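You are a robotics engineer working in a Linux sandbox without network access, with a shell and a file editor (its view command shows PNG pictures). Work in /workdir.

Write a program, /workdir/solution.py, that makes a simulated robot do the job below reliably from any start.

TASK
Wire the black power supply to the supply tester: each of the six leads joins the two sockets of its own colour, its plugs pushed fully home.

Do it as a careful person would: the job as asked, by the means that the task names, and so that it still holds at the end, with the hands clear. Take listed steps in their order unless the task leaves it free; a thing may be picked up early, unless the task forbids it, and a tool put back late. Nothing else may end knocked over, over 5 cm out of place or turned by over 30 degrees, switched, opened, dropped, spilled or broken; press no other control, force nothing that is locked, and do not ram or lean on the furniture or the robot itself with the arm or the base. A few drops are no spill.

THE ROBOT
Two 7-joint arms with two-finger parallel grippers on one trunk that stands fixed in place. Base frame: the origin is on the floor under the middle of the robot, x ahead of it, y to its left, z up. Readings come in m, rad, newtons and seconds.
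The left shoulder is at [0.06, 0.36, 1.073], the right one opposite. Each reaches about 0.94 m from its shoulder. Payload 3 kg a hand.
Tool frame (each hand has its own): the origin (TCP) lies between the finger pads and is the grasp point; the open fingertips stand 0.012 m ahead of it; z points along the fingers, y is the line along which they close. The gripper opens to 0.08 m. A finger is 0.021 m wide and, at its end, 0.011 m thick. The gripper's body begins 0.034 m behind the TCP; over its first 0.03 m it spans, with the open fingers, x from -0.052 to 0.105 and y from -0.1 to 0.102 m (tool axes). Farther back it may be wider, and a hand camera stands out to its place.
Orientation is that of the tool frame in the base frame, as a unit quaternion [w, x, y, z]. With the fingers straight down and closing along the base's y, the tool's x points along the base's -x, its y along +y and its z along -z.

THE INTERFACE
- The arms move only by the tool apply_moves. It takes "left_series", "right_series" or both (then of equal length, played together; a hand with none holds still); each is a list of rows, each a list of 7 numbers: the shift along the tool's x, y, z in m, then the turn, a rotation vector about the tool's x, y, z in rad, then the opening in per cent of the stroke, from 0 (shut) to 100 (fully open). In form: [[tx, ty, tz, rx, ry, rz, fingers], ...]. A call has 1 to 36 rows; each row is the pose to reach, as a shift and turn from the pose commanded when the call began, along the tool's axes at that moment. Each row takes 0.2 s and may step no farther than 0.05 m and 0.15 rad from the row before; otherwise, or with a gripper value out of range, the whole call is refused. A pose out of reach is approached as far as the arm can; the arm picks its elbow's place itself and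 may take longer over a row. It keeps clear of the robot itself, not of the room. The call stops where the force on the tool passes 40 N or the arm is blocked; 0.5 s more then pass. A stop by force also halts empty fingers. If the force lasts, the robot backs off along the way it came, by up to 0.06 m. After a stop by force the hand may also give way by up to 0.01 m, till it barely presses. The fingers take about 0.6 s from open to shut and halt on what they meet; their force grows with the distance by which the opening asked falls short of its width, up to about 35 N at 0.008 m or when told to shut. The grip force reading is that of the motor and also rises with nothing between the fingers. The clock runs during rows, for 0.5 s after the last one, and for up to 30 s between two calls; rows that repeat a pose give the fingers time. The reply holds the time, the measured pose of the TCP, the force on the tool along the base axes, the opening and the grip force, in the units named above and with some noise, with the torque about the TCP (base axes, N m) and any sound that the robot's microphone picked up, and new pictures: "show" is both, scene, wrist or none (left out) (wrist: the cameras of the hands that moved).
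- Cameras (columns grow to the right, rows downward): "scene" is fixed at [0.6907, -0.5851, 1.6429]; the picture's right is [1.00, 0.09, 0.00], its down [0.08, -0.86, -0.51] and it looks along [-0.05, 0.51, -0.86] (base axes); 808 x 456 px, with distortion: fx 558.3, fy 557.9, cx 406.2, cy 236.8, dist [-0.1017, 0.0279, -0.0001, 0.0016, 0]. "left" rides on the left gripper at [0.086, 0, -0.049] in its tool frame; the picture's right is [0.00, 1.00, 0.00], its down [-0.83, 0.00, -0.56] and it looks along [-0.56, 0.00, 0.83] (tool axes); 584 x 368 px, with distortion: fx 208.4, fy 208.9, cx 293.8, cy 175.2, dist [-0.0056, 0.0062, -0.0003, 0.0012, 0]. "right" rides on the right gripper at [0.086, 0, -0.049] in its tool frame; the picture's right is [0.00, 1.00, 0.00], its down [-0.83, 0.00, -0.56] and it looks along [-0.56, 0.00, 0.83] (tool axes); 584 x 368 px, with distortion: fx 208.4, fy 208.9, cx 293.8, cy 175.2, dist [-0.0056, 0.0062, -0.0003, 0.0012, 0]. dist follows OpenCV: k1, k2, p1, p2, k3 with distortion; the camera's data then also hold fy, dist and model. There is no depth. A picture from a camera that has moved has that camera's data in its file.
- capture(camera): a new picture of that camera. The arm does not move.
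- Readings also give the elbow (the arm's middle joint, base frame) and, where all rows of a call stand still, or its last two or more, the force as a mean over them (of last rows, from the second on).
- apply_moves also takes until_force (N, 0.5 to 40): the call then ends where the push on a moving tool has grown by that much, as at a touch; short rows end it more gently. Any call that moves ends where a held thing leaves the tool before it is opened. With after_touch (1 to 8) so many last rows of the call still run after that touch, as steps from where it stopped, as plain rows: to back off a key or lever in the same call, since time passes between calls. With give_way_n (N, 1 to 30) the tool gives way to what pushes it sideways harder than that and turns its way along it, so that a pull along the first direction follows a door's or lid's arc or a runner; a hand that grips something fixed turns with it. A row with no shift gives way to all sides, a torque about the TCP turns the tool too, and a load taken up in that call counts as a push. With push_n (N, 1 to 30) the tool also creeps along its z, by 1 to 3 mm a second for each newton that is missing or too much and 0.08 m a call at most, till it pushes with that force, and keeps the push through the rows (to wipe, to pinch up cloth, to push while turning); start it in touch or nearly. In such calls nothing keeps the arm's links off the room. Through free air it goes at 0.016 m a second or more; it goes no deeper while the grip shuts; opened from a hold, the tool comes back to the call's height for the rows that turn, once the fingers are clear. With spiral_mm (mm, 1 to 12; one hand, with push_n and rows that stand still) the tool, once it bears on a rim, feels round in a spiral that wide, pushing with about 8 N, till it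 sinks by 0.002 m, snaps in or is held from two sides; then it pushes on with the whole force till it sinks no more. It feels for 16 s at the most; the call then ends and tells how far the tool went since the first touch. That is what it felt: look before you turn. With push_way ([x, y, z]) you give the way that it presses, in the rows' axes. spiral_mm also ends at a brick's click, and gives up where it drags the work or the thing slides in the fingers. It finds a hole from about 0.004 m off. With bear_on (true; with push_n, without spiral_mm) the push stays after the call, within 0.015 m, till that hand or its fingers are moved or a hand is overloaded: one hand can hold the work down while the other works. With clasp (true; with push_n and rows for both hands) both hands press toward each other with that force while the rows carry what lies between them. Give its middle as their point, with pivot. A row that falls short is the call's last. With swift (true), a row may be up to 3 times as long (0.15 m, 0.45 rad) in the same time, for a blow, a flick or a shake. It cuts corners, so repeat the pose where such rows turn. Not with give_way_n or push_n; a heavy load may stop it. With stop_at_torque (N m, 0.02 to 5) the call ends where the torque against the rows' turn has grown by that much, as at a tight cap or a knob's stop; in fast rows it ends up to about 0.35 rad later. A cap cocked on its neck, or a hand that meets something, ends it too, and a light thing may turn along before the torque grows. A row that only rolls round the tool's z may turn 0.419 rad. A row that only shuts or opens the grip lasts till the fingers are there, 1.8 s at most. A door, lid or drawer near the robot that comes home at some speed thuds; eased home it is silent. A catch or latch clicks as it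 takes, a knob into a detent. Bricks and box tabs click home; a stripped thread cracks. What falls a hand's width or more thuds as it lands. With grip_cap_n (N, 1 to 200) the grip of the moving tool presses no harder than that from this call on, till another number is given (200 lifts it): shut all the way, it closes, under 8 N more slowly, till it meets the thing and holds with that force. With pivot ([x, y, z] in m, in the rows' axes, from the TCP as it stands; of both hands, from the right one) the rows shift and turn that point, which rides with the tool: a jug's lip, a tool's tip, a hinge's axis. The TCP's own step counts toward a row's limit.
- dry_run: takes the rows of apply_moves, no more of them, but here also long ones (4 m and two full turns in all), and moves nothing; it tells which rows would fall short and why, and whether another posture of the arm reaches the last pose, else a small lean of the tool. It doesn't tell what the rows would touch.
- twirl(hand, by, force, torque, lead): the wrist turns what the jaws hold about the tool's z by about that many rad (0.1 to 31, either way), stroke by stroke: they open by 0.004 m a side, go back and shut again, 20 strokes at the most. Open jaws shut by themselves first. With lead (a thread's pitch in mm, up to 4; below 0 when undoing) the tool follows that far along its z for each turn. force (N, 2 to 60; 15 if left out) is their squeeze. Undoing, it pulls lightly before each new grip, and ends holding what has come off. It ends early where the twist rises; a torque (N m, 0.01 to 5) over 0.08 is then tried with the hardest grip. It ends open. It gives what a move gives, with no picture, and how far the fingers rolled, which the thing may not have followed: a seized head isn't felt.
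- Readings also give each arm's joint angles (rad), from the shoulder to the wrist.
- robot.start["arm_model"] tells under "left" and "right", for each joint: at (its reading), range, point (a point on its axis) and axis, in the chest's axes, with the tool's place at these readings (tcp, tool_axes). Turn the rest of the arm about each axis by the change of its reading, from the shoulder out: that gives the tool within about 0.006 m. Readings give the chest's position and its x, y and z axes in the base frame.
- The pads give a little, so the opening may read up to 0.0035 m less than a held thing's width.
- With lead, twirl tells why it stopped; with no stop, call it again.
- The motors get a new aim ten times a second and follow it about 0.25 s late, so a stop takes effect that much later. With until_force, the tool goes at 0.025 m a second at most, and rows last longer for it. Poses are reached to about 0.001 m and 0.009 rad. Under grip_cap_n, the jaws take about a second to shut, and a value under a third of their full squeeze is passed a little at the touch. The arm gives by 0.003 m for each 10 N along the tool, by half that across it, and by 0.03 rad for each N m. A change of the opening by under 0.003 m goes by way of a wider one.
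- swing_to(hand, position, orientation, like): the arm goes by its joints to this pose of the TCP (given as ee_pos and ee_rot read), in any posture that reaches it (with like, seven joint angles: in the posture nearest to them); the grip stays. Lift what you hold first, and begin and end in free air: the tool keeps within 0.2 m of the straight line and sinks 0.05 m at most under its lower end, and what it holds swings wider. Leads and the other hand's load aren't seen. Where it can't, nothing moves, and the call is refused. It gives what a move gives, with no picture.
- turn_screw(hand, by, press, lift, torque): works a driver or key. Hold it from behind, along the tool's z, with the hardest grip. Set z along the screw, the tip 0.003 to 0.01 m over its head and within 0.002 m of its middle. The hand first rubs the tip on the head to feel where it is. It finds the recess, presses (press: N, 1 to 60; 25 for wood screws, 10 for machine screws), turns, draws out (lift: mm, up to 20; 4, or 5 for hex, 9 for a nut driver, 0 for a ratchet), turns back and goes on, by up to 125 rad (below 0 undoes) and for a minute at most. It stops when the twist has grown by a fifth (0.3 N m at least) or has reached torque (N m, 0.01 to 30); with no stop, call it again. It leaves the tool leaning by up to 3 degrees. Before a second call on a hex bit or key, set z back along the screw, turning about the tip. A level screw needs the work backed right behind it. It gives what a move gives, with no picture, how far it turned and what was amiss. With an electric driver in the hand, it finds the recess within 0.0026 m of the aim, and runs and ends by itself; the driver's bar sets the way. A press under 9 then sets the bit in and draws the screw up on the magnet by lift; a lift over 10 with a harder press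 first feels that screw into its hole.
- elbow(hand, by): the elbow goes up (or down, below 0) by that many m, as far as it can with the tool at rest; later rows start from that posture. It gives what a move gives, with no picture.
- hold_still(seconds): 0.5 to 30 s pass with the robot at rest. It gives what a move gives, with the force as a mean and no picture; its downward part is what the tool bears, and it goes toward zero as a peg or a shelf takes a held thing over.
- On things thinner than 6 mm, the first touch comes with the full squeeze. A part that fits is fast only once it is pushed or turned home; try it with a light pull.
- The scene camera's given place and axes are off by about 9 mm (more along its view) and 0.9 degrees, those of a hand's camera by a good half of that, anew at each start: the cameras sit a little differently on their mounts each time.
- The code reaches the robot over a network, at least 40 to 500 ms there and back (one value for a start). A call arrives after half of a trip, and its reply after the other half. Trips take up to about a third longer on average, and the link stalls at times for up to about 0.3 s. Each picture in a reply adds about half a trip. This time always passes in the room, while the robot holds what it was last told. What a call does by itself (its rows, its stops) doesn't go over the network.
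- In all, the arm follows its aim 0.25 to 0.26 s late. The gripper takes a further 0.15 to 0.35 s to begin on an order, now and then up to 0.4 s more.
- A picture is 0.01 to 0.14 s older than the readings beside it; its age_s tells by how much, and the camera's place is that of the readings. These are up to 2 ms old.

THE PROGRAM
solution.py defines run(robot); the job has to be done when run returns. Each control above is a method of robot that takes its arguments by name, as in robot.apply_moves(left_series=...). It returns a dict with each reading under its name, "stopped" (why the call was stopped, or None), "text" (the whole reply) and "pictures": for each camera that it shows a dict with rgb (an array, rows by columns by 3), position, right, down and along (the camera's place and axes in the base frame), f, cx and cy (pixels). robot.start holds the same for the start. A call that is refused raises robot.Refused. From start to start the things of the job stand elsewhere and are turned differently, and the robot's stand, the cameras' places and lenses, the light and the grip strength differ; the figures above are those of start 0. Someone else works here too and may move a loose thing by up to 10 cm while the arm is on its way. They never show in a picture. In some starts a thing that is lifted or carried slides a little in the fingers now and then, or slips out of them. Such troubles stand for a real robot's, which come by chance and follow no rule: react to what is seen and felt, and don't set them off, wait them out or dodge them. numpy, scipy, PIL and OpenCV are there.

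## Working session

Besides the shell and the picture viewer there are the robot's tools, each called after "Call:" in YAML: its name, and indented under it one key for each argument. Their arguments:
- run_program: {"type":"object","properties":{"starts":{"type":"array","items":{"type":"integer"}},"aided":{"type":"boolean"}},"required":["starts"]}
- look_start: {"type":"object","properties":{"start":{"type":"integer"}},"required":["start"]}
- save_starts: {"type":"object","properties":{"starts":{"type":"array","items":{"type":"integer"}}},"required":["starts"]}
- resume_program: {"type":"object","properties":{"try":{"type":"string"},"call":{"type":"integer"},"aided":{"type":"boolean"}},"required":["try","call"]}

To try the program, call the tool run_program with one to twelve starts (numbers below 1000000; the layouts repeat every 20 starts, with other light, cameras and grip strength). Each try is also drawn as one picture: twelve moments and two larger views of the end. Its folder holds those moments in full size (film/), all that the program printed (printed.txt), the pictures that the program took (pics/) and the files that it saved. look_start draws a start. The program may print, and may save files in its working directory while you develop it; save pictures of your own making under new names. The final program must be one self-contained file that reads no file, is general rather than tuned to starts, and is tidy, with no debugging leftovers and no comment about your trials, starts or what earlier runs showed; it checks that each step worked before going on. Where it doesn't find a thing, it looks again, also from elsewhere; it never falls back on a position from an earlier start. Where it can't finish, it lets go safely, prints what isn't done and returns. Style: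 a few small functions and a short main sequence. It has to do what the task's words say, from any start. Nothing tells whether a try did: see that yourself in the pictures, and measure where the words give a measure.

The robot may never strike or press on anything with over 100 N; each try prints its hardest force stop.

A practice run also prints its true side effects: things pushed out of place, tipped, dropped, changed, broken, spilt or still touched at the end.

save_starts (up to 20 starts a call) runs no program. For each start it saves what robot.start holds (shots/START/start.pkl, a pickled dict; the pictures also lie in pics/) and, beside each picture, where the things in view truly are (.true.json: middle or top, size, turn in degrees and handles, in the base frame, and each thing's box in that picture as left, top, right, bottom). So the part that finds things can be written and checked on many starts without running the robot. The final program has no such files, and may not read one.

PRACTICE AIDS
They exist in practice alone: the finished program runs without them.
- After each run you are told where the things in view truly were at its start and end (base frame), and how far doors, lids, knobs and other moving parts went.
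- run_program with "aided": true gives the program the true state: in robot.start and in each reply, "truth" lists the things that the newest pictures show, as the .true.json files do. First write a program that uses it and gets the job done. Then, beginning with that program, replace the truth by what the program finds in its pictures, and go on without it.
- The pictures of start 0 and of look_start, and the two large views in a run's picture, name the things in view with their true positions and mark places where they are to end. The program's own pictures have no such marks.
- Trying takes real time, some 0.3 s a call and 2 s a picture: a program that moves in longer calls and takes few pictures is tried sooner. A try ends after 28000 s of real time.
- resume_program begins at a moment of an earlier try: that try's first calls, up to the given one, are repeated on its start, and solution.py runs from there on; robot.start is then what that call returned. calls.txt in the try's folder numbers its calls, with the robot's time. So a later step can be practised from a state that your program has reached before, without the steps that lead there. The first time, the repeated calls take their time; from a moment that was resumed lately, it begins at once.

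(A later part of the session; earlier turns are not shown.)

```bash
cd /workdir; cat src/d_panel.py src/e_plug.py src/g_crew.py
```

```text
# ---------------------------------------------------------------- sockets

def socket_on(device, colour):
    return shift(0, *DEVICES[device]["sockets"][colour])


def frame_points(device, colour, inset=0.0):
    """Points round a socket's coloured frame in the panel's frame, with the edges' directions."""
    half = (WIDTH[colour] / 2 + FRAME_RIM - inset, FRAME_HEIGHT / 2 - inset)
    across = grid((0,), np.linspace(-0.8, 0.8, 6) * half[0], (half[1], -half[1]))
    upright = grid((0,), (half[0], -half[0]), np.linspace(-0.75, 0.75, 4) * half[1])
    along = np.repeat([(0, 1, 0), (0, 0, 1)], (len(across), len(upright)), 0)
    return carry(socket_on(device, colour), np.r_[across, upright]), along


def search_panel(view, device, height):
    """The best guess at a panel from blobs of its colours, and how well its frames match (0 to 1)."""
    spots = []
    for colour in HUES:
        _, _, stats, middles = cv2.connectedComponentsWithStats(view.mask(colour).astype(np.uint8))
        blobs = middles[1:][(stats[1:, 4] > 8) & (stats[1:, 4] < 5000)]
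        y, z = DEVICES[device]["sockets"][colour]
        spots += [(*p[:2], y) for p in (view.ground(blobs, height + z) if len(blobs) else ())]
    if not spots:
        return None, 0.0
    turns = np.radians(np.arange(0, 360, 2.0))
    x, y, side = (np.repeat(column, len(turns)) for column in np.transpose(spots))
    turns = np.tile(turns, len(spots))
    left = np.c_[-np.sin(turns), np.cos(turns), 0 * turns]
    origins = np.c_[x, y, 0 * x + height] - side[:, None] * left
    facing = np.cross(left, view.camera[:3, 3] - origins)[:, 2] > 0.02
    origins, left, turns = origins[facing], left[facing], turns[facing]
    score = np.zeros(len(turns))
    for colour in HUES:
        points = np.r_[frame_points(device, colour, 0.003)[0][::2], frame_points(device, colour, -0.008)[0][::3]]
        world = origins[:, None] + points[:, 1, None] * left[:, None] + points[:, 2, None] * (0, 0, 1)
        mask = cv2.GaussianBlur(view.mask(colour).astype(np.float32), (0, 0), 1)
        hits = np.concatenate([sample(mask, part) for part in np.array_split(view.project(world), 1 + len(turns) // 30000)])
        score += np.minimum(0.7, hits[:, :10].mean(1) - hits[:, 10:].mean(1)) / (0.7 * len(HUES))
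    best = np.argmax(score)
    return level(origins[best], turns[best]), score[best]


def panel_outlines(view, device, panel, filled, reach):
    """The frames' borders in a picture; of a filled socket only the part above its plug."""
    outlines = []
    eye = between(panel, view.camera)[:3, 3]
    for colour, (y, z) in DEVICES[device]["sockets"].items():
        sight = eye - (0, y, z)
        if -sight[0] < 0.22 * np.linalg.norm(sight):
            continue
        points, along = frame_points(device, colour)
        keep = points[:, 2] > (z + THICK / 2 if (device, colour) in filled else -1)
        outward = normals(view, carry(panel, points[keep]), along[keep] @ panel[:3, :3].T, carry(panel, (0, y, z)))
        outlines.append(Outline(view, colour, panel, points[keep], outward, reach))
    return outlines


def moved_panel(panel, step):
    return panel @ level((step[0], step[1], 0), step[2])


def fit_panel(view, device, panel, filled):
    """A panel's pose refined on one picture, and the number of border points that agree."""
    for reach in (6, 3, 2):
        outlines = panel_outlines(view, device, panel, filled, reach)
        if sum(len(o.points) for o in outlines) < 8:
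            return panel, 0
        step = fit(lambda s: np.concatenate([o.misfit(moved_panel(panel, s)) - s[3] for o in outlines]),
                   np.array([0.005, 0.005, 0.01, 0.2]))
        panel = moved_panel(panel, step)
    return panel, sum(int((np.abs(o.misfit(panel)) < 0.8).sum()) for o in outlines)


def fingertips(views):
    """The two black fingertips and where the pictures show them; nothing unless both stand out alike."""
    view, dark = views[0], np.max([view.rgb.mean(2) for view in views], 0) < 0.6
    tips = carry(view.tool, grid((0,), np.array([-1, 1]) * (view.width / 2 + 0.006), (0,)))
    _, _, stats, middles = cv2.connectedComponentsWithStats(np.uint8(grown(~grown(~dark, 3), 3)))
    gaps, blobs = cKDTree(middles).query(view.project(tips))
    clear = gaps.max() < 55 and np.ptp(stats[blobs, 4]) < 0.2 * stats[blobs, 4].max()
    return (tips, middles[blobs]) if clear else (tips[:0], middles[:0])


def fit_mount(views, panels, filled, free_height):
    """Adjust a hand camera's mount and both panels to all views; returns the panels and the error (px)."""
    mount, names = views[0].mount, list(panels)
    tips, pixels = fingertips(views)
    own = {(k, name): fit_panel(view, name, panels[name], filled)[0] for k, view in enumerate(views) for name in names}
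    spread = np.r_[[0.005] * 3, [0.008] * 3, 0.003 if free_height else 1e-5, 0.2, [0.01, 0.01, 0.03] * len(names)]
    for reach in (4, 4, 2, 2):
        outlines = [(name, outline) for k, view in enumerate(views) for name in names
                    for outline in panel_outlines(view, name, own.pop((k, name), panels[name]), filled, reach)]

        def placed(step):
            return {name: shift(z=step[6]) @ moved_panel(panels[name], step[8 + 3 * k:]) for k, name in enumerate(names)}

        def residuals(step):
            moved = placed(step)
            return np.concatenate([[]] + [o.misfit(moved[name], mount + step[:6]) - step[7] for name, o in outlines])

        step = fit(residuals, spread, lambda step: 4 * (views[0].project(tips, mount + step[:6]) - pixels)[:, 0].sum())
        errors = np.abs(residuals(step))
        panels = placed(step)
        mount += step[:6]
    return panels, np.median(errors) if len(errors) > 150 else np.inf


# ---------------------------------------------------------------- plugs

def plug_parts(colour):
    """Corners of a plug's body, nose, fan of wires and first stretch of cable."""
    half, nose, cable = WIDTH[colour] / 2, NOSE_HEIGHT[colour] / 2, (-0.0025, 0.0025)
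    fan = grid((-BODY,), (0.003 - half, half - 0.003), (-nose / 2, nose / 2))
    return [grid((-BODY, 0), (-half, half), (-THICK / 2, THICK / 2)),
            grid((0, NOSE), (0.002 - half, half - 0.002), (-nose, nose)),
            np.r_[fan, grid((-BODY - FAN,), cable, cable)],
            grid((-BODY - FAN, -BODY - FAN - 0.014), cable, cable)]


def silhouette(view, colour, plug, parts=slice(None)):
    return paint(np.zeros(view.labels.shape, np.uint8),
                 [view.project(carry(plug, part)) for part in plug_parts(colour)[parts]]) > 0


class Matcher:
    """Compares the bench round a spot with a plug lying there at any heading, on a 1 mm grid."""

    SIZE, SLACK = 144, 24
    HEADINGS = np.radians(np.arange(0, 360, 5))

    def __init__(self, view, colour, spot):
        self.colour, self.spot = COLOURS.index(colour), spot
        x, y = np.meshgrid(*[(np.arange(self.SIZE) - self.SIZE // 2) / 1000] * 2)
        self.pixels = view.project(spot + np.dstack([x, y, 0 * x]))
        eye, parts, templates = view.camera[:3, 3] - spot, plug_parts(colour), []
        blank = np.zeros(x.shape, np.uint8)
        for heading in self.HEADINGS:
            placed = level((0, 0, 0), heading) @ shift(BODY / 2)
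            flat = [(eye[:2] + (p[:, :2] - eye[:2]) * eye[2] / (eye[2] - p[:, 2:])) * 1000 + self.SIZE // 2
                    for p in (carry(placed, part) for part in parts)]
            inside, nose, cable = (paint(blank.copy(), shapes) for shapes in (flat, flat[1:2], flat[3:]))
            surround = grown(inside, 3) & (inside == 0) & ~grown(cable, 4)
            inside += nose + cable
            templates.append((0.6 * inside / inside.sum(), 0.4 * surround / surround.sum()))
        self.spectra = np.conj(fft.rfft2(np.float32(templates)))

    def best(self, labels):
        """The score (1 is a perfect match) and the pose of the best match."""
        patch = sample(labels, self.pixels, HIDDEN)
        own = np.float32(patch == self.colour)
        evidence = fft.rfft2(np.float32([own - (patch == BARE), (patch != HIDDEN) - 2 * own]))
        scores = fft.irfft2((self.spectra * evidence).sum(1))
        offsets = np.arange(-self.SLACK, self.SLACK + 1)
        scores = scores[:, offsets][:, :, offsets]
        k, row, column = np.unravel_index(np.argmax(scores), scores.shape)
        middle = self.spot + np.array([offsets[column], offsets[row], 0]) / 1000
        return scores.max(), level(middle, self.HEADINGS[k]) @ shift(BODY / 2)


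def find_plugs(view, colour, height, ignore, count):
    """Up to count plugs of a colour that lie on the bench, as (score, pose), outside the ignored pixels."""
    labels = np.where(ignore, HIDDEN, view.labels).astype(np.int16)
    own = np.float32(labels == COLOURS.index(colour))
    size = view.scale((*view.camera[:2, 3], height)) * min(WIDTH[colour], 0.03)
    blobs = cv2.GaussianBlur(own, (0, 0), 0.3 * size)
    blobs -= 0.7 * cv2.GaussianBlur(np.float32(view.mask(colour)), (0, 0), 1.2 * size)
    matchers, found = [], []
    while len(matchers) < count + 3 and blobs.max() > 0.22:
        at = cv2.minMaxLoc(blobs)[3]
        cv2.circle(blobs, at, int(size), 0, -1)
        matchers.append(Matcher(view, colour, view.ground([at], height + THICK / 2)[0]))
    while matchers and len(found) < count:
        score, plug = max((matcher.best(labels) for matcher in matchers), key=lambda match: match[0])
        if score < 0.5:
            break
        found.append((score, plug))
        labels[grown(silhouette(view, colour, plug), 1)] = HIDDEN
    return found


def plug_outline(view, colour, plug, others, reach):
    """The border of a plug's body and nose, where no other part of that colour adjoins it."""
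    parts, points, outward = plug_parts(colour), [], []
    for k, corners in enumerate(parts[:2]):
        rest = others | silhouette(view, colour, plug, slice(1 - k, 2 - k)) | silhouette(view, colour, plug, slice(2, 4))
        hull = corners[cv2.convexHull(view.project(carry(plug, corners)).astype(np.float32), returnPoints=False)[:, 0]]
        for a, b in zip(hull, np.roll(hull, 1, 0)):
            length = np.linalg.norm(b - a)
            edge = a + np.arange(0.0012, length - 0.001, 0.0012)[:, None] * (b - a) / length
            across = normals(view, carry(plug, edge), plug[:3, :3] @ (b - a) / length, carry(plug, corners.mean(0)))
            clear = sample(rest.astype(np.uint8), view.project(carry(plug, edge)) + 2 * across) == 0
            points.append(edge[clear])
            outward.append(across[clear])
    return Outline(view, colour, plug, np.concatenate(points), np.concatenate(outward), reach)


def fit_plug(view, colour, plug, spread, others=False, reaches=(5, 3, 2)):
    """A plug's pose refined on its border, and the share of the border that agrees."""
    step = np.zeros(6)
    for reach in reaches:
        outline = plug_outline(view, colour, nudged(plug, step), others, reach)
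        if len(outline.points) < 12:
            return plug, 0.0
        step = fit(lambda s: outline.misfit(nudged(plug, s)), np.array(spread))
    return nudged(plug, step), (np.abs(outline.misfit(nudged(plug, step))) < 1).sum() / max(outline.seen, 25)


# ---------------------------------------------------------------- two arms at one bench

class Crew:
    """Both arms; one works over the bench while the other waits by its shoulder."""

    LOOKOUTS = ((0.45, 0.0, 0.0), (0.45, -0.3, 1.2), (0.45, -0.3, -1.2), (0.35, -0.1, 2.4))
    SIGHTS = ((-0.16, 0.05, 0.13, -22, 45), (-0.16, -0.05, 0.13, 22, 45), (-0.15, 0.0, 0.10, 0, 55),
              (-0.21, 0.05, 0.16, 0, 40), (-0.17, 0.0, 0.22, 0, 25))

    def __init__(self, robot):
        self.arms = [Arm(robot, side) for side in ("left", "right")]
        self.active = None
        pictures = robot.start["pictures"]
        views = [View(pictures[arm.side], arm.mount, arm.pose) for arm in self.arms[::-1]]
        self.bench = Bench(self.find_tester(views + [View(pictures["scene"])]))

    def find_tester(self, views):
        """A first idea of where the tester stands, from the given pictures or else from further ones."""
        arm = self.arms[1]
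        more = (arm.look(level((x, y, 1.2), turn) @ pose(turn=(0, np.pi, 0))) for x, y, turn in self.LOOKOUTS)
        for view in itertools.chain(views, more):
            panel, score = search_panel(view, "tester", BENCH_HEIGHT)
            if score > 0.7:
                return panel
        raise Setback("the tester is nowhere to be seen")

    def aloft(self, tool):
        """The tool drawn up and away from the wall, where the arm can swing."""
        back = min(0.0, -0.12 - self.bench.local(tool)[0, 3])
        return pose(back * self.bench.frame[:3, 0]) @ raised(tool, self.bench.height + 0.22)

    def route(self, start, goal):
        if distance(start, goal) < 0.001:
            return [goal]
        return [raised(tool, self.bench.height + SAFE) for tool in (start, goal)] + [goal]

    def plan(self, poses, arms=None):
        """The arm that best follows a chain of poses, and the posture it must swing to first, if any."""
        options = []
        for arm in sorted(arms or self.arms, key=lambda arm: arm is not self.active):
            entry = self.aloft(poses[0])
            starts, room = (part[0] for part in arm.chain.postures(entry[None]))
            joints, least = arm.chain.follow(starts, [entry, poses[0]])
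            ways = list(zip(starts, joints, np.minimum(room, least), [0.1 * (arm is self.active)] * len(starts)))
            if arm is self.active:
                joints, least = arm.chain.follow(arm.reading("joint angles")[None], [arm.aim] + self.route(arm.aim, poses[0]))
                ways.append((None, joints[0], least[0], 0.2))
            ways = [way for way in ways if way[2] > 0.02]
            ahead = arm.chain.follow(np.array([way[1] for way in ways]), poses)[1] if ways else []
            options += [(min(room, least, 0.3) + bonus, arm, start)
                        for (start, _, room, bonus), least in zip(ways, ahead) if least > 0.02]
            if options and max(option[0] for option in options) > 0.3:
                break
        return max(options, key=lambda option: option[0])[1:] if options else None

    def reachable(self, tools):
        """For each pose, whether some arm reaches it with room to spare."""
        if not tools:
            return []
        return np.max([arm.chain.postures(np.array(tools))[1].max(1) for arm in self.arms], 0) > 0.08

    def withdraw(self):
        """Lift the working hand clear of the leads."""
        if self.active:
            self.active.move(raised(self.active.aim, self.bench.height + SAFE))
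            self.active.opening = 0.08

    def park(self, arm):
        postures = np.array([[turn, -0.8, 0, 2.35, 0, 1.55, -0.8] for turn in np.arange(-0.6, 1.3, 0.1)])
        tips, tools = arm.chain.forward(postures)[:2]
        k = np.argmax(carry(np.linalg.inv(self.bench.frame), tips)[:, 0] < -0.04)
        arm.move(raised(arm.aim, self.bench.height + SAFE), self.aloft(arm.aim))
        arm.swing(pose(tips[k], Rotation.from_matrix(tools[k]).as_rotvec()), postures[k])

    def travel(self, arm, start, goal):
        """Take an arm to a goal, by way of a swing to the start posture if there is one."""
        if arm is not self.active:
            self.park(self.arms[arm is self.arms[0]])
            self.active = arm
        if start is not None:
            arm.move(raised(arm.aim, self.bench.height + SAFE), self.aloft(arm.aim))
            arm.swing(self.aloft(goal), start)
        arm.go(*self.route(arm.aim, goal))
        note("travel", arm.side, start is not None, distance(arm.pose, goal), arm.reading("joint angles").round(1))
        if distance(arm.pose, goal) > 0.01:
            raise Setback(f"the {arm.side} arm fell short of its goal")

    def approach(self, poses):
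        """Bring a suitable arm, its camera measured, to the first pose of a chain; None if none can follow it."""
        plan = self.plan(poses)
        if plan and not plan[0].calibrated:
            self.calibrate(plan[0])
            plan = self.plan(poses)
        if plan:
            self.travel(*plan, poses[0])
            return plan[0]

    def calibrate(self, arm):
        """Look at the panels from several sides to learn how the hand's camera sits."""
        bench, views = self.bench, []
        middle = np.clip(bench.local(pose(arm.chain.points[0]))[1, 3] - 0.45, 0.07, 0.17)
        for x, y, z, turn, tilt in self.SIGHTS:
            goal = bench.frame @ level((x, middle + y, z), np.radians(turn)) @ lean(tilt)
            plan = self.plan([goal], [arm])
            if plan:
                self.travel(*plan, goal)
                views.append(arm.look())
        if len(views) < 2:
            raise Setback(f"the {arm.side} arm cannot get a look at the panels")
        for device in DEVICES:
            panel, score = max((search_panel(view, device, bench.height) for view in views), key=lambda match: match[1])
            if score > 0.7 or device not in bench.panels and score > 0.4:
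                bench.panels[device] = panel
        if len(bench.panels) < len(DEVICES):
            raise Setback("the supply is nowhere to be seen")
        panels, error = fit_mount(views, bench.panels, bench.filled, not any(a.calibrated for a in self.arms))
        note("mount", arm.side, len(views), arm.mount, error, [vector_of(p)[[0, 1, 2, 5]].round(4) for p in panels.values()])
        if error > 0.34:
            arm.mount[:] = 0
            raise Setback(f"the {arm.side} camera's pictures of the panels do not agree")
        bench.panels, arm.calibrated = panels, True
```

```bash
cd /workdir; cat src/f_bench.py
```

```text
# ---------------------------------------------------------------- the bench

def box_mask(view, boxes):
    corners = grid((-0.5, 0.5), (-0.5, 0.5), (0, 1))
    shapes = [view.project(carry(foot, corners * size)) for foot, size in boxes]
    return grown(paint(np.zeros(view.labels.shape, np.uint8), shapes), 2)


class Bench:
    """What is known of the devices, the scrap tray and the plugs that are home."""

    SKIN = np.concatenate([grid(*(np.linspace(*ends, count) for ends, count in zip(box, counts)))
                           for box, counts in zip(HAND, ((5, 21, 2), (4, 4, 2), (3, 4, 2)))] + [WRIST])

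    def __init__(self, tester):
        self.panels, self.filled, self.tray = dict(tester=tester), set(), []

    @property
    def frame(self):
        return self.panels["tester"]

    @property
    def height(self):
        return self.frame[2, 3]

    def local(self, matrix):
        return between(self.frame, matrix)

    def flat(self, points):
        """Places on the bench as complex numbers: x + iy in the tester's frame."""
        return seen_from(self.frame, points)[..., :2] @ (1, 1j)

    def socket(self, device, colour):
        return self.panels[device] @ socket_on(device, colour)

    def missing(self, colour):
        return [device for device in DEVICES if (device, colour) not in self.filled]

    def seated(self, colour):
        return [self.socket(device, colour) for device in DEVICES if (device, colour) in self.filled]

    def cases(self):
        """The devices and the tray, each as the pose of its foot and its size."""
        sizes = [DEVICES[name]["size"] for name in self.panels]
        return [(panel @ shift(size[0] / 2), size) for panel, size in zip(self.panels.values(), sizes)] + self.tray

    def boxes(self):
        """The cases and the seated plugs."""
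        boxes = self.cases()
        for device, colour in self.filled:
            y, z = DEVICES[device]["sockets"][colour]
            boxes.append((self.panels[device] @ shift(-BODY / 2, y), (BODY, WIDTH[colour], z + THICK / 2)))
        return boxes

    def clearance(self, tool, opening):
        """How far the hand is from the boxes, the wall and the unseen back of the bench."""
        points = carry(tool, np.concatenate([self.SKIN] + finger_parts(opening)))
        x, y, z = seen_from(self.frame, points).T
        gaps = [(np.abs(seen_from(foot, points)) - np.multiply(size, (0.5, 0.5, 1))).max(1).min() for foot, size in self.boxes()]
        return min(*gaps, (np.where(y < -0.26, 0.04, WALL) - x).min())

    def track(self, view, device):
        """Follow a device that may have been pushed; tells whether the picture shows its panel."""
        panel, count = fit_panel(view, device, self.panels[device], self.filled)
        if count < 30:
            guess, score = search_panel(view, device, self.height)
            if score > 0.45:
                panel, count = max((panel, count), fit_panel(view, device, guess, self.filled), key=lambda match: match[1])
        note("track", device, count, vector_of(between(self.panels[device], panel))[[0, 1, 5]])
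        if count >= 16:
            self.panels[device] = panel
        return count >= 16

    def find_tray(self, view):
        """The tray is the one red thing that is far broader than a plug."""
        radius = 0.022 * view.scale(self.frame[:3, 3])
        broad = grown(~grown(~grown(view.mask("red"), 3), radius + 3), radius) & view.over_mat(0.05)
        spots = carry(self.frame, grid(np.linspace(-0.3, 0.1, 100), np.linspace(-0.5, 0.5, 250), (0,)))
        hits = [sample(broad.astype(np.uint8), view.project(spots + (0, 0, z))) > 0 for z in (0.005, TRAY_HEIGHT)]
        blobs = ndimage.label(np.all(hits, 0).reshape(100, 250))[0].ravel()
        spots = spots[blobs == 1 + np.argmax(np.bincount(blobs, minlength=2)[1:])]
        if len(spots) > 250:
            middle, size, turn = cv2.minAreaRect(np.float32(spots[:, :2]))
            if max(size) < 0.22 and (not self.tray or np.prod(size) > 0.8 * np.prod(self.tray[0][1][:2])):
                self.tray = [(level((*middle, self.height), np.radians(turn)), (*np.add(size, 0.008), TRAY_HEIGHT))]

    def evidence(self, view):
        """A picture's labels, HIDDEN wherever they tell nothing of the leads."""
        faces = [(panel, np.multiply(DEVICES[name]["size"], (0, 0.98, 0.8))) for name, panel in self.panels.items()]
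        vague = (view.labels == BARE) & (grown(view.labels >= 0, 1) | box_mask(view, self.cases()))
        vague |= view.mask("white") & ~view.over_mat(0) & ~box_mask(view, faces)
        vague |= view.mask("red") & grown(box_mask(view, self.tray), 4)
        return np.where(vague, HIDDEN, view.labels).astype(np.int16)

    def loose_plugs(self, view, colour):
        """The plugs of a colour that a picture shows lying on the bench, each with how clearly (up to 2)."""
        ignore = box_mask(view, self.cases()) | ~view.over_mat(0.0 if colour == "white" else 0.03)
        for socket in self.seated(colour):
            ignore |= grown(silhouette(view, colour, socket, slice(0, 3)), 2)
        found, plugs = find_plugs(view, colour, self.height, ignore, len(self.missing(colour))), []
        for k, (score, plug) in enumerate(found):
            twin = silhouette(view, colour, found[1 - k][1]) if len(found) > 1 else False
            plug, share = fit_plug(view, colour, plug, (0.003, 0.003, 0.0005, 0.03, 0.05, 0.1), twin)
            note("plug", colour, score, share, vector_of(self.local(plug)), truth_error(colour, plug))
            if score + share > 1.05:
                plugs.append((level((*plug[:2, 3], self.height + THICK / 2), heading_of(plug)), score + share))
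        return plugs

    def check_seated(self, views):
        """Strike off every plug whose place before its socket most pictures show to be bare."""
        for device, colour in sorted(self.filled):
            top = grid(np.linspace(0.003 - BODY, -0.008, 5), np.linspace(-0.3, 0.3, 5) * WIDTH[colour], (THICK / 2,))
            top = carry(self.socket(device, colour), top)
            labels = np.array([sample(view.labels, view.project(top), HIDDEN) for view in views])
            if (labels == BARE).sum() > max(len(top), (labels == COLOURS.index(colour)).sum()):
                print(f"The {colour} plug has come out of the {device}.")
                note("GONE", device, colour)
                self.filled.remove((device, colour))


# ---------------------------------------------------------------- the leads in space

def pressed(tool, points, box):
    """How far a box of the hand, coming straight down to the tool's pose, would push each point down."""
    depths = (np.transpose(box)[:, None] - seen_from(tool, points)) / (1e-9 - tool[2, :3])
    enter, leave = depths.min(0).max(1), depths.max(0).min(1)
    return np.where(leave > enter, leave, 0.0)


def backwards(trail, count):
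    """A trail from its far end, cut to a number of points or filled up to it with its last one."""
    return trail[np.minimum(np.arange(count), len(trail) - 1)[::-1]]


class Scene:
    """The leads as coloured points, carved out of several pictures, and the extent of the mat."""

    CELL, SHAPE, CORNER = 0.002, (250, 420), (-0.36, -0.42)

    def __init__(self, bench, views):
        self.bench, self.views, self.corner = bench, views, bench.frame @ shift(*self.CORNER)
        mat = (self.layer([np.int16(view.mat) for view in views], 0) > 0).sum(0) >= 3
        mat = grown(paint(np.zeros(self.SHAPE, np.uint8), [np.argwhere(~grown(~mat, 4))[:, ::-1]]), 4)
        mat = np.maximum.accumulate(mat)
        self.shore = self.gaps(~mat) - self.gaps(mat)
        self.left_edge = np.flatnonzero(mat.any(0)).max() + 8
        images = [bench.evidence(view) for view in views]
        self.floor = self.layer(images, THICK / 2)[..., :self.left_edge]
        self.hull, colours = self.carve(images)
        best = self.likeliest(self.hull, colours, images)
        self.points, self.colours = self.hull[best], colours[best]
        self.places, self.heights = bench.flat(self.points), self.points[:, 2] - bench.height
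        self.give = self.pliancy()

    def carve(self, images):
        """All points outside the devices that enough pictures show in one colour, and those colours."""
        found = []
        for z in np.arange(0, 0.12, self.CELL):
            votes = self.layer(images, z)[..., :self.left_edge]
            cells = np.argwhere((votes >= 0).sum(0) >= 3)
            votes = votes[:, cells[:, 0], cells[:, 1]]
            counts = (votes == np.arange(len(COLOURS))[:, None, None]).sum(1)
            keep = counts.max(0) >= 3 + (votes == BARE).sum(0)
            found.append(np.c_[cells * self.CELL, np.full(len(cells), z), counts.argmax(0)][keep])
        found = np.concatenate(found)
        points = carry(self.corner, found[:, :3])
        solid = np.any([(np.abs(seen_from(foot, points)) < np.multiply(size, (0.5, 0.5, 1)) + (0.008, 0.006, 0)).all(1)
                        for foot, size in self.bench.cases()[:len(DEVICES)]], 0)
        return points[~solid], found[~solid, 3].astype(int)

    def likeliest(self, points, colours, images):
        """Which points are, in two pictures at least, the best explanation of their pixel."""
        spots, score = [view.project(points) for view in self.views], 0
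        for view, image, pixels in zip(self.views, images, spots):
            unknown = 0.5 * (~grown(image == BARE, 1) | (view.labels == HIDDEN))
            cores = np.float32([np.where(image == k, 1.0, unknown) for k in range(len(COLOURS))])
            cores = ndimage.gaussian_filter(cores, (0, 1.2, 1.2))
            score += ndimage.map_coordinates(cores, (colours, *pixels.T[::-1]), order=1, cval=0.5) / len(images)
        score -= 5 * np.abs(points[:, 2] - self.bench.height - 0.008)
        wins = 0
        for image, pixels in zip(images, spots):
            at = tuple(np.clip(np.rint(pixels).astype(int), 0, np.array(image.shape[::-1]) - 1).T[::-1])
            own, best = image[at] == colours, np.zeros(image.shape, np.float32)
            np.maximum.at(best, at, score * own)
            wins += own & (score > cv2.dilate(best, np.ones((2, 2)))[at] - 0.01)
        return wins >= 2

    def layer(self, images, z):
        return np.array([view.rectified(image, self.corner @ shift(z=z), self.CELL, self.SHAPE)
                         for view, image in zip(self.views, images)])

    def cells(self, places):
        """The rows and columns of the cells at places."""
        cells = (places - complex(*self.CORNER)) / self.CELL + 0.5 + 0.5j
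        return tuple(np.clip(part.astype(int), 0, size - 1) for part, size in zip((cells.real, cells.imag), self.SHAPE))

    def inland(self, places):
        """How far places are within the mat's edge."""
        return self.shore[self.cells(places)] + np.minimum(0, places.real - self.CORNER[0])

    def relief(self, chosen, sunk=0.0):
        """A map of how high the chosen points stand over the bench; below 0 where there are none."""
        heights = np.full(self.SHAPE, -1, np.float32)
        np.maximum.at(heights, self.cells(self.places[chosen]), (self.heights - sunk)[chosen])
        return cv2.dilate(heights, np.ones((3, 3)))

    def gaps(self, taken):
        """A map of how far it is to the nearest cell that is taken."""
        return np.minimum(1.0, cv2.distanceTransform(np.uint8(~taken), cv2.DIST_L2, 3) * self.CELL)

    def own(self, colour):
        return self.colours == COLOURS.index(colour)

    def whereabouts(self, colour):
        """Roughly how far left of the tester's middle a lead lies, even if only one picture shows it."""
        rows, columns = np.nonzero((self.floor == COLOURS.index(colour)).any(0))
        columns = columns[rows * self.CELL + self.CORNER[0] < -0.02]
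        return np.median(columns) * self.CELL + self.CORNER[1] if len(columns) > 50 else 0.0

    def plugs(self, colour):
        """The plugs of a colour that lie flat on the bench."""
        points, plugs = self.points[self.own(colour)], []
        body = grid(np.linspace(0.002 - BODY, -0.002, 6), np.linspace(-0.4, 0.4, 5) * WIDTH[colour], (-0.004, 0, 0.004))
        for view in sorted(self.views, key=lambda view: distance(view.camera, pose(points.mean(0)))):
            for plug, clarity in self.bench.loose_plugs(view, colour):
                solid = (cKDTree(self.hull).query(carry(plug, body))[0] < 0.002).mean()
                note("  solid", solid)
                fresh = all(distance(plug, other) > 0.012 for other in plugs)
                if solid > 0.75 and fresh and (clarity > 1.55 or len(self.trace(colour, plug)) > 9):
                    plugs.append(plug)
            if len(plugs) >= len(self.bench.missing(colour)):
                break
        return plugs[:len(self.bench.missing(colour))]

    def trace(self, colour, start):
        """Points STEP apart along a lead, from the nose of a plug for as far as it can be followed."""
        points = self.points[self.own(colour)]
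        trail = list(carry(start, grid(NOSE - np.arange(0, PLUG, STEP), (0,), (0,))))
        tree, spot, way = cKDTree(points), trail[-1], -start[:3, 0]
        bends = grid(*[np.linspace(-0.8, 0.8, 9)] * 3)
        while len(trail) * STEP < LEAD:
            ways = way + bends - np.outer(bends @ way, way)
            ways /= np.linalg.norm(ways, axis=1, keepdims=True)
            gaps = tree.query(spot + np.arange(0.006, 0.03, 0.005)[:, None, None] * ways, distance_upper_bound=0.01)[0]
            evidence = np.exp(-(gaps / 0.003) ** 2).mean(0) - 0.5 * (1 - ways @ way)
            if evidence.max() < 0.15:
                break
            way = ways[np.argmax(evidence)]
            spot = spot + STEP * way
            offsets = points[tree.query_ball_point(spot, 0.006)] - spot
            if len(offsets):
                spot = spot + (offsets - np.outer(offsets @ way, way)).mean(0)
            trail.append(spot)
        return np.array(trail)

    def loose_ends(self, colour):
        """Each loose end of a lead as its plug, if that is seen lying flat, and the trail from its nose."""
        bench, own = self.bench, self.own(colour)
        if own.sum() < 100:
            raise Setback(f"the {colour} lead is nowhere to be seen")
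        plugs = self.plugs(colour)
        ends = [(plug, self.trace(colour, plug)) for plug in plugs]
        if len(plugs) == len(bench.missing(colour)):
            return ends
        for start in plugs + bench.seated(colour):
            return ends + [(None, backwards(self.trace(colour, start), int(LEAD / STEP) + 1))]
        bend = self.points[own][np.argsort(self.places[own].real)[:60]].mean(0)
        starts = [level(bend, heading_of(self.corner) + turn) @ shift(PLUG - NOSE) for turn in (-1.9, 1.9)]
        return [(None, backwards(self.trace(colour, start)[int(PLUG / STEP):], int(LEAD / STEP / 2) + 1)) for start in starts]

    def drape(self, colour, places):
        """The points of a lead that are nearest to a row of places; on the bench where none is seen."""
        own = self.own(colour)
        for _ in range(2):
            near = np.abs(places[:, None] - self.places[own]) < 0.0055
            way = np.exp(1j * np.angle(np.gradient(places)))
            places = places + 1j * way * ((near * (self.places[own] - places[:, None])).sum(1) / way).imag / np.maximum(1, near.sum(1))
        heights = [np.median(self.heights[own][row]) if row.any() else CABLE[colour] / 2 for row in near]
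        return carry(self.bench.frame, np.c_[places.real, places.imag, heights])

    def covers(self, colour, trail):
        """For each other lead, whether it passes over each point of a trail: higher up, or hiding it in the pictures."""
        cells, heights = self.cells(self.bench.flat(trail)), trail[:, 2] - self.bench.height
        ways = np.gradient(trail, axis=0)[:, None, None]
        spots = trail[:, None, None] + np.linspace(-0.4, 0.4, 4)[:, None, None] * ways + np.cross(ways, grid((0,), (0,), (-0.18, 0, 0.18)))
        labels = np.array([sample(view.labels, view.project(spots), HIDDEN) for view in self.views])
        instead = np.where((labels == COLOURS.index(colour)).any(-1), BARE, labels[..., 1])
        return {other: (self.relief(self.own(other))[cells] > heights + 0.005) | ((instead == k).sum(0).max(1) >= 2)
                for k, other in enumerate(COLOURS) if other != colour}

    def pliancy(self):
        """How far each point may be pressed down: plugs not at all, cables the less the nearer to a seated plug."""
        give = np.full(len(self.points), 0.025)
        for colour, own in zip(COLOURS, map(self.own, COLOURS)):
            for socket in self.bench.seated(colour):
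                lever = np.linalg.norm(self.points[own] - socket[:3, 3], axis=1)
                give[own] = np.minimum(give[own], np.clip(0.25 * lever - 0.005, 0.003, 0.025) * (0.4 if colour == "white" else 1))
            give[own] *= ~grown(~grown(self.relief(own) < 0.007, 3), 4)[self.cells(self.places[own])]
        return give

    def leeway(self, tool, chosen, firm=False):
        """How far to either side of the tool's middle the fingers come down clear of the chosen points, or of those that cannot give way."""
        near = chosen & (np.abs(self.points[:, :2] - tool[:2, 3]).max(1) < 0.08)
        depths = pressed(tool, self.points[near], ((-0.012, 0.012), (-0.06, 0.06), (-0.034, FINGER_TIP + 0.006)))
        sides = seen_from(tool, self.points[near][depths > 1.2 * firm * self.give[near]])[:, 1]
        return np.array([np.sort(np.r_[side[side > 0], [0.06] * 4])[3] for side in (sides, -sides)])

    def crushes(self, tool, wanted):
        """Whether the palm would press a cable further down than it can give."""
        near = (np.abs(self.points[:, :2] - tool[:2, 3]).max(1) < 0.12) & ~wanted & (self.heights > 0.008) & (self.places.real < -0.03)
        give = np.maximum(0.003, np.minimum(self.give[near], self.heights[near] - 0.014))
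        return (np.max([pressed(tool, self.points[near], box) for box in HAND], 0) > give).sum() > 6
```

```bash
cd /workdir; cat src/h_lead.py src/i_grasp.py
```

```text
# ---------------------------------------------------------------- how a lead moves

class Rod:
    """A lead as a springy chain of links that rubs on the bench; of a lead with one end home, that end is the last.

    A shape is the first node's x and y followed by the links' headings; all methods take rows of shapes.
    """

    LINKS, STEPS = 31, 24
    LINK, NODES = LEAD / LINKS, np.arange(LINKS + 1)
    BENDS = np.diff(np.eye(LINKS + 2)[2:], axis=0)
    MOVED = np.r_[0, 0, NODES[1:]]  # the first node that each entry of a shape moves
    IN_PLUG, FROM_MIDDLE = np.minimum(NODES, LINKS - NODES) < 3, np.abs(NODES[1:-1] - LINKS / 2)
    STIFFNESS = np.where(IN_PLUG[1:-1], 30, np.where(FROM_MIDDLE < 3, 0.7, 1.0))
    KINK = np.exp(-(FROM_MIDDLE / 2.5) ** 4) * np.pi / np.exp(-(FROM_MIDDLE / 2.5) ** 4).sum()  # it was folded in two
    GUESSES = np.array([(1.0, 0.55), (0.5, 0.3), (2.0, 0.7)])  # friction and the share of its bends that it keeps

    def __init__(self, trails, cloud, tethered, weight):
        """Fit the chain to the trails from both ends and to a cloud of places."""
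        targets, trust = np.zeros(self.LINKS + 1, complex), np.zeros(self.LINKS + 1)
        for count, sure in ((self.LINKS, 50), (16, 1000), (4, 1e5)):
            for order, trail in zip((self.NODES, self.NODES[::-1]), trails):
                real = np.flatnonzero(np.diff(trail)[::2][:count])
                targets[order[real]], trust[order[real]] = trail[2 * real], sure
        known = np.flatnonzero(trust)
        line = np.interp(self.NODES, known, targets[known])
        moves = np.flatnonzero(np.diff(line))
        shape = np.r_[line[0].real, line[0].imag, np.interp(self.NODES[:-1], moves, np.unwrap(np.angle(np.diff(line)[moves])))][None]
        self.sense = np.sign(shape[0, -1] - shape[0, 2])
        kink = self.KINK * self.sense
        for k in range(24):
            places = self.nodes(shape)
            claims = np.exp(-(np.abs(cloud[:, None] - places) / 0.012) ** 2)
            claims *= 300 * (k > 5) / (claims.sum(1, keepdims=True) + 1e-4)
            pulls = trust + claims.sum(0) + 1e-3
            shape = self.flex(shape, (trust * targets + cloud @ claims) / pulls - places, pulls[None], kink)
        self.shape, self.rests = shape[0], kink + self.GUESSES[:, 1:] * (self.BENDS @ shape[0] - kink)
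        self.from_seat = np.where(tethered, self.NODES[::-1], 99)
        self.friction = weight * np.where(self.IN_PLUG, 4, 1) * ramp(self.from_seat, 19, 0) ** 4

    def nodes(self, shapes):
        steps = np.concatenate([shapes[..., :1] + 1j * shapes[..., 1:2], self.LINK * np.exp(1j * shapes[..., 2:])], -1)
        return np.cumsum(steps, -1)

    def flex(self, shapes, stretches, pulls, rest):
        """One Newton step toward the balance of the chain's bends and of springs that pull at its nodes."""
        levers = np.concatenate([np.tile([1, 1j], (len(shapes), 1)), 1j * self.LINK * np.exp(1j * shapes[:, 2:])], 1)
        springs, forces = (np.cumsum(part[:, ::-1], 1)[:, ::-1] for part in (pulls, pulls * stretches))
        curvature = (levers[:, :, None] * levers.conj()[:, None]).real * springs[:, np.maximum.outer(self.MOVED, self.MOVED)]
        slope = (levers.conj() * forces[:, self.MOVED]).real - (shapes @ self.BENDS.T - rest) * self.STIFFNESS @ self.BENDS
        steps = np.linalg.solve(curvature + self.BENDS.T * self.STIFFNESS @ self.BENDS, slope[..., None])[..., 0]
        return shapes + steps / np.maximum(1, np.abs(steps[:, 2:]).max(1, keepdims=True) / 0.4)

    def drag(self, shapes, holds, ways, turns, lifts, let_go):
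        """Shapes step by step while a hold, lifted, goes along a way of places and turns through the angles.

        The rows take the guesses at the lead's make in turn.
        """
        start = places = self.nodes(shapes)
        apart, guess = np.abs(self.NODES - holds[:, None]), np.arange(len(shapes)) % len(self.GUESSES)
        lying = self.friction * self.GUESSES[guess, :1]
        friction = lying * ramp(apart, 6 * (lifts[:, None] / 0.02) ** 0.6, 0) ** 4
        pins, speeds, history = apart <= 1, 0.003, []
        for way, turn in zip(*(np.c_[part, part[:, [-1] * 3]].T for part in (ways[:, 1:], turns[:, 1:]))):
            if len(history) == self.STEPS:
                pins, friction = pins & (not let_go), lying * (1 if let_go else ramp(apart, 19, 0) ** 4)
            targets = np.where(pins, way[:, None] + (start - ways[:, :1]) * np.exp(1j * turn[:, None]), places)
            pulls = np.where(pins | (self.from_seat < 3), 1e6, friction / (speeds + 0.0025) + 0.01)
            shapes = self.flex(shapes, np.where(self.from_seat < 3, start, targets) - places, pulls, self.rests[guess])
            before, places = places, self.nodes(shapes)
            speeds = np.abs(places - before)
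            history.append(shapes)
        return np.array(history)


def averaged(foresee, *columns):
    """The mean outcomes of each row of arguments over all guesses at a lead's make, and the shapes for each guess."""
    count = len(Rod.GUESSES)
    *outcomes, shapes = foresee(*(np.repeat(column, count, 0) for column in columns))
    return *(outcome.reshape(-1, count, *outcome.shape[1:]).mean(1) for outcome in outcomes), shapes


End = collections.namedtuple("End", "colour first plug trail covered")  # plug is None unless it is seen lying flat


class Lead:
    """One lead among the others: its loose ends, a model of it, and what each of its shapes would cost to handle."""

    UNDERSIDE = np.concatenate([grid(np.linspace(*box[0], rows), np.linspace(*box[1], columns), box[2][1:])
                                for box, rows, columns in zip(HAND, (4, 2, 1), (11, 3, 3))])
    APART = Rod.NODES[:, None] > Rod.NODES + 6  # pairs of nodes that only meet where the lead crosses itself

    def __init__(self, scene, colour):
        self.scene, self.bench, self.colour = scene, scene.bench, colour
        loose, seated = scene.loose_ends(colour), [scene.trace(colour, socket) for socket in self.bench.seated(colour)]
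        trails = [self.bench.flat(trail) for trail in [trail for _, trail in loose] + seated]
        self.rod = Rod(trails, np.unique(scene.places[scene.own(colour)].round(4)), bool(seated), 0.03 if colour == "white" else 0.14)
        line = scene.drape(colour, np.interp(np.arange(0, Rod.LINKS + 0.1, 0.5), Rod.NODES, self.rod.nodes(self.rod.shape)))
        trails = [line[:50]] if seated else [line[:34], line[:-35:-1]]
        covers = [scene.covers(colour, trail) for trail in trails]
        self.ends = [End(colour, first, plug, trail, np.any(list(cover.values()), 0))
                     for first, (plug, _), trail, cover in zip((True, False), loose, trails, covers)]
        self.chart([other for cover in covers for other in cover if cover[other].any()], seated)

    def chart(self, covering, seated):
        """Maps of the other leads, of the loose ones, of those over this one, and of all that a hand must not press."""
        scene, others = self.scene, ~self.scene.own(self.colour)
        over = np.isin(scene.colours, [COLOURS.index(colour) for colour in covering])
        loose = others & np.isin(scene.colours, [k for k, colour in enumerate(COLOURS) if self.bench.missing(colour)])
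        self.gap, self.loose_gap, self.cover_gap = (scene.gaps(scene.relief(chosen) >= 0) for chosen in (others, loose, over))
        self.fence = cv2.dilate(scene.relief(others & ~over), np.ones((11, 11)))
        for trail in seated:
            others = others | (cKDTree(trail[:14]).query(scene.points, distance_upper_bound=0.008)[0] < 1)
        self.walls = np.full(scene.SHAPE, -1, np.float32)
        for foot, size in sorted(self.bench.boxes(), key=lambda box: box[1][2]):
            corners = self.bench.flat(carry(foot, grid((-0.5, 0.5), (-0.5, 0.5), (0,)) * size))
            paint(self.walls, [np.transpose(scene.cells(corners)[::-1])], size[2])
        roof = np.maximum(self.walls, scene.relief(others, scene.give))
        self.roofs = [cv2.dilate(roof, cv2.getStructuringElement(cv2.MORPH_ELLIPSE, (size, size))) for size in (9, 17, 27)]

    def read(self, chart, places):
        return chart[self.scene.cells(places)]

    def node(self, end, k):
        """Where along the rod the k-th point of an end's trail is."""
        return k / 2 if end.first else Rod.LINKS - k / 2

    def along(self, end, shapes):
        """The rod's nodes counted from an end."""
        return self.rod.nodes(shapes)[..., ::1 if end.first else -1]

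    def curl(self, end, device):
        """The cost of the curl that is left if the lead's left leg goes to the right: low down, it traps other leads."""
        crossed = len(self.ends) == 2 and (device == "supply") != (end.first == (self.rod.sense > 0))
        return crossed * (0.13 if self.colour in COLOURS[:3] else 0.03)

    def cramped(self, places, turns, points):
        """From 0 to 1, how near the points of a hand, turned and set at places, come to what cannot give way."""
        spots = places[:, None] + turns[:, None] * (points[..., :2] @ (1, 1j))
        return np.mean([(self.read(roof, spots) > points[..., 2]).any(1) for roof in self.roofs], 0)

    def hardship(self, end, shapes):
        """What it would cost to pick up an end's plug from each of the shapes."""
        nodes, half = self.along(end, shapes), WIDTH[self.colour] / 2
        way = (nodes[:, 0] - nodes[:, 1]) / Rod.LINK
        front = nodes[:, 0] - NOSE * way
        fingers = np.concatenate([grid((-0.006, 0.006), (-side, side), (z,)) for side, z in ((half + 0.012, 0.012), (half + 0.024, -0.024))])
        cost = 0.3 * self.cramped(front, way, carry(shift(z=THICK / 2 + 0.002) @ grip_on(30), np.r_[self.UNDERSIDE, fingers]))
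        sides = (front - 0.0165 * way)[:, None] + np.array([1j, -1j]) * (half + 0.009) * way[:, None]
        cost += 0.06 * ramp(self.read(self.gap, sides).min(1), 0.006, 0.028)
        cost += 0.15 * ramp(self.read(self.gap, nodes[:, :5]).min(1), 0.002, 0.022)
        own = np.abs(sides[:, :, None] - nodes[:, None, 6:]).min(1)
        cost += 0.04 * ramp(own.min(1), 0.006, 0.02) + 0.14 * ramp(own[:, -3:].min(1) - half, 0.006, 0.026)
        cost += 0.15 * ramp(np.abs(nodes[:, :, None] - nodes[:, None])[:, self.APART].min(1), 0.008, 0.02)
        cost += 0.3 * ramp(self.scene.inland(nodes[:, :3]).min(1) - half, -0.01, 0.04) ** 2 + 0.3 * ramp(front.real, 0.0, -0.06)
        cost += 0.25 * ramp(np.abs(self.rod.sense * (shapes[:, -1] - shapes[:, 2]) - 2.4), 2.8, 1.6)  # twisted plugs roll over
        turn = np.angle(way)
        return cost + 0.015 * turn ** 2 + 0.2 * ramp(np.abs(turn - 0.1), 2.3, 1.6)

    def wear(self, history, carried=None):
        """The cost of what a lead goes through: plugs near the edge or rubbing on cables, cable off the bench or against a case."""
        nodes = self.rod.nodes(history[3::4])
        inland = self.scene.inland(nodes).min(2)
        cost = 0.1 * ramp(inland[-1], -0.06, 0.005) + 0.25 * ramp(inland.min(0), -0.1, -0.02)
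        cost += 0.02 * (self.read(self.walls, nodes[-1, :, 4:-4]) > 0).sum(1)
        for plug in (self.along(end, history)[..., 1] for end in self.ends if end is not carried):
            inland = self.scene.inland(plug)
            cost += 0.6 * ramp(inland.min(0), np.minimum(inland[0], 0.01) - 0.025, np.minimum(inland[0], 0.06)) ** 2
            rubbing = 0.15 * (self.read(self.gap, plug[1:]) < 0.012) + 0.5 * (self.read(self.loose_gap, plug[1:]) < 0.012)
            cost += (np.abs(np.diff(plug, axis=0)) * (0.04 + rubbing)).sum(0)
        return cost


# ---------------------------------------------------------------- grasps

def grip_on(tilt):
    """The tool in the frame of the plug that it holds."""
    return shift(-0.0165, 0, 0.008) @ lean(tilt)


def sighting_pose(bench, socket):
    """Where the camera sees both a socket and the plug in the hand."""
    return raised(socket @ shift(-0.12) @ lean(32), bench.height + CARRY)


def carry_route(bench, plug, socket, tilt, detour=()):
    """The poses that the tool goes through from above a plug to its socket."""
    tool = plug @ grip_on(tilt)
    above = raised(tool, bench.height + CARRY)
    return [above, tool, above, *detour, sighting_pose(bench, socket), socket @ grip_on(tilt)]


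def straddle(leeway, width, most):
    """The sideways shift and the opening that put each finger midway between a thing and its neighbour."""
    play = np.clip((leeway - width / 2 - FINGER_ROOM) / 2, 0.002, most)
    return shift(y=(play[0] - play[1]) / 2), width + play.sum()


def plug_grips(scene, end):
    """The ways (tilt, sideways shift, opening) to take a plug where it lies; a finger may land on a cable."""
    if end.plug is None or end.covered[:9].any():
        return []
    half, grips = WIDTH[end.colour] / 2, []
    x, y, _ = seen_from(end.plug, scene.points).T
    wanted = scene.own(end.colour) & (np.abs(y) < half + 0.004) & (-0.07 < x) & (x < NOSE + 0.005)
    for tilt in (30, 35, 40):
        tool = end.plug @ grip_on(tilt)
        leeway = scene.leeway(tool, ~wanted)
        aside, opening = straddle(leeway, 2 * half, 0.006)
        room = leeway.min() > half + 0.005 and scene.leeway(tool, ~wanted, firm=True).min() > half + FINGER_ROOM
        note("  grips", end.first, tilt, leeway - half, room, scene.crushes(tool, wanted), scene.bench.clearance(tool @ aside, opening))
        if room and scene.bench.clearance(tool @ aside, opening) > 0.002 and not scene.crushes(tool, wanted):
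            grips.append((tilt, aside, opening))
    return grips


def pinch_on(bench, spot, tilt):
    """The tool with a spot of cable between its fingertips, as deep as the bench allows."""
    tool = spot @ lean(tilt) @ shift(0.0002 * tilt, 0, -0.004)
    return shift(z=max(0.0, 0.0004 - tip_height(bench, tool))) @ tool


def tip_height(bench, tool):
    return carry(tool, (-FINGER_HALF, 0, FINGER_TIP))[2] - bench.height


def cable_holds(scene, end, k):
    """Ways to pinch a cable at its k-th point, as (cost, tool, opening), the most natural first."""
    bench, way = scene.bench, end.trail[k - 2] - end.trail[k + 2]
    wanted = scene.own(end.colour) & (cKDTree(end.trail[k - 3:k + 5]).query(scene.points, distance_upper_bound=0.007)[0] < 1)
    if np.linalg.norm(way[:2]) < 2.5 * STEP or wanted.sum() < 10:
        return
    for turn, tilt, flip in itertools.product((0, -25, 25), (12, 24, 0, 36), (0, 180)):
        tool = pinch_on(bench, level(end.trail[k], np.arctan2(way[1], way[0]) + np.radians(flip + turn)), tilt)
        askew, width = abs(heading_of(bench.local(tool))), CABLE[end.colour] + 0.0003 * abs(turn)
        leeway = scene.leeway(tool, ~wanted) if askew < 2.0 else np.zeros(2)
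        aside, opening = straddle(leeway, width, 0.008)
        spare = leeway.min() - width / 2 - FINGER_ROOM
        aloft = (end.trail[k, 2] > bench.height + 0.006 and leeway.min() > width / 2 + 0.004
                 and scene.leeway(tool, ~wanted, firm=True).min() > width / 2 + FINGER_ROOM)
        if (spare > 0.001 or aloft) and bench.clearance(tool @ aside, opening) > 0.003 and not scene.crushes(tool, wanted):
            yield 0.0006 * abs(turn) + 0.01 * askew + 4 * max(0.0, 0.01 - spare), tool @ aside, opening
```

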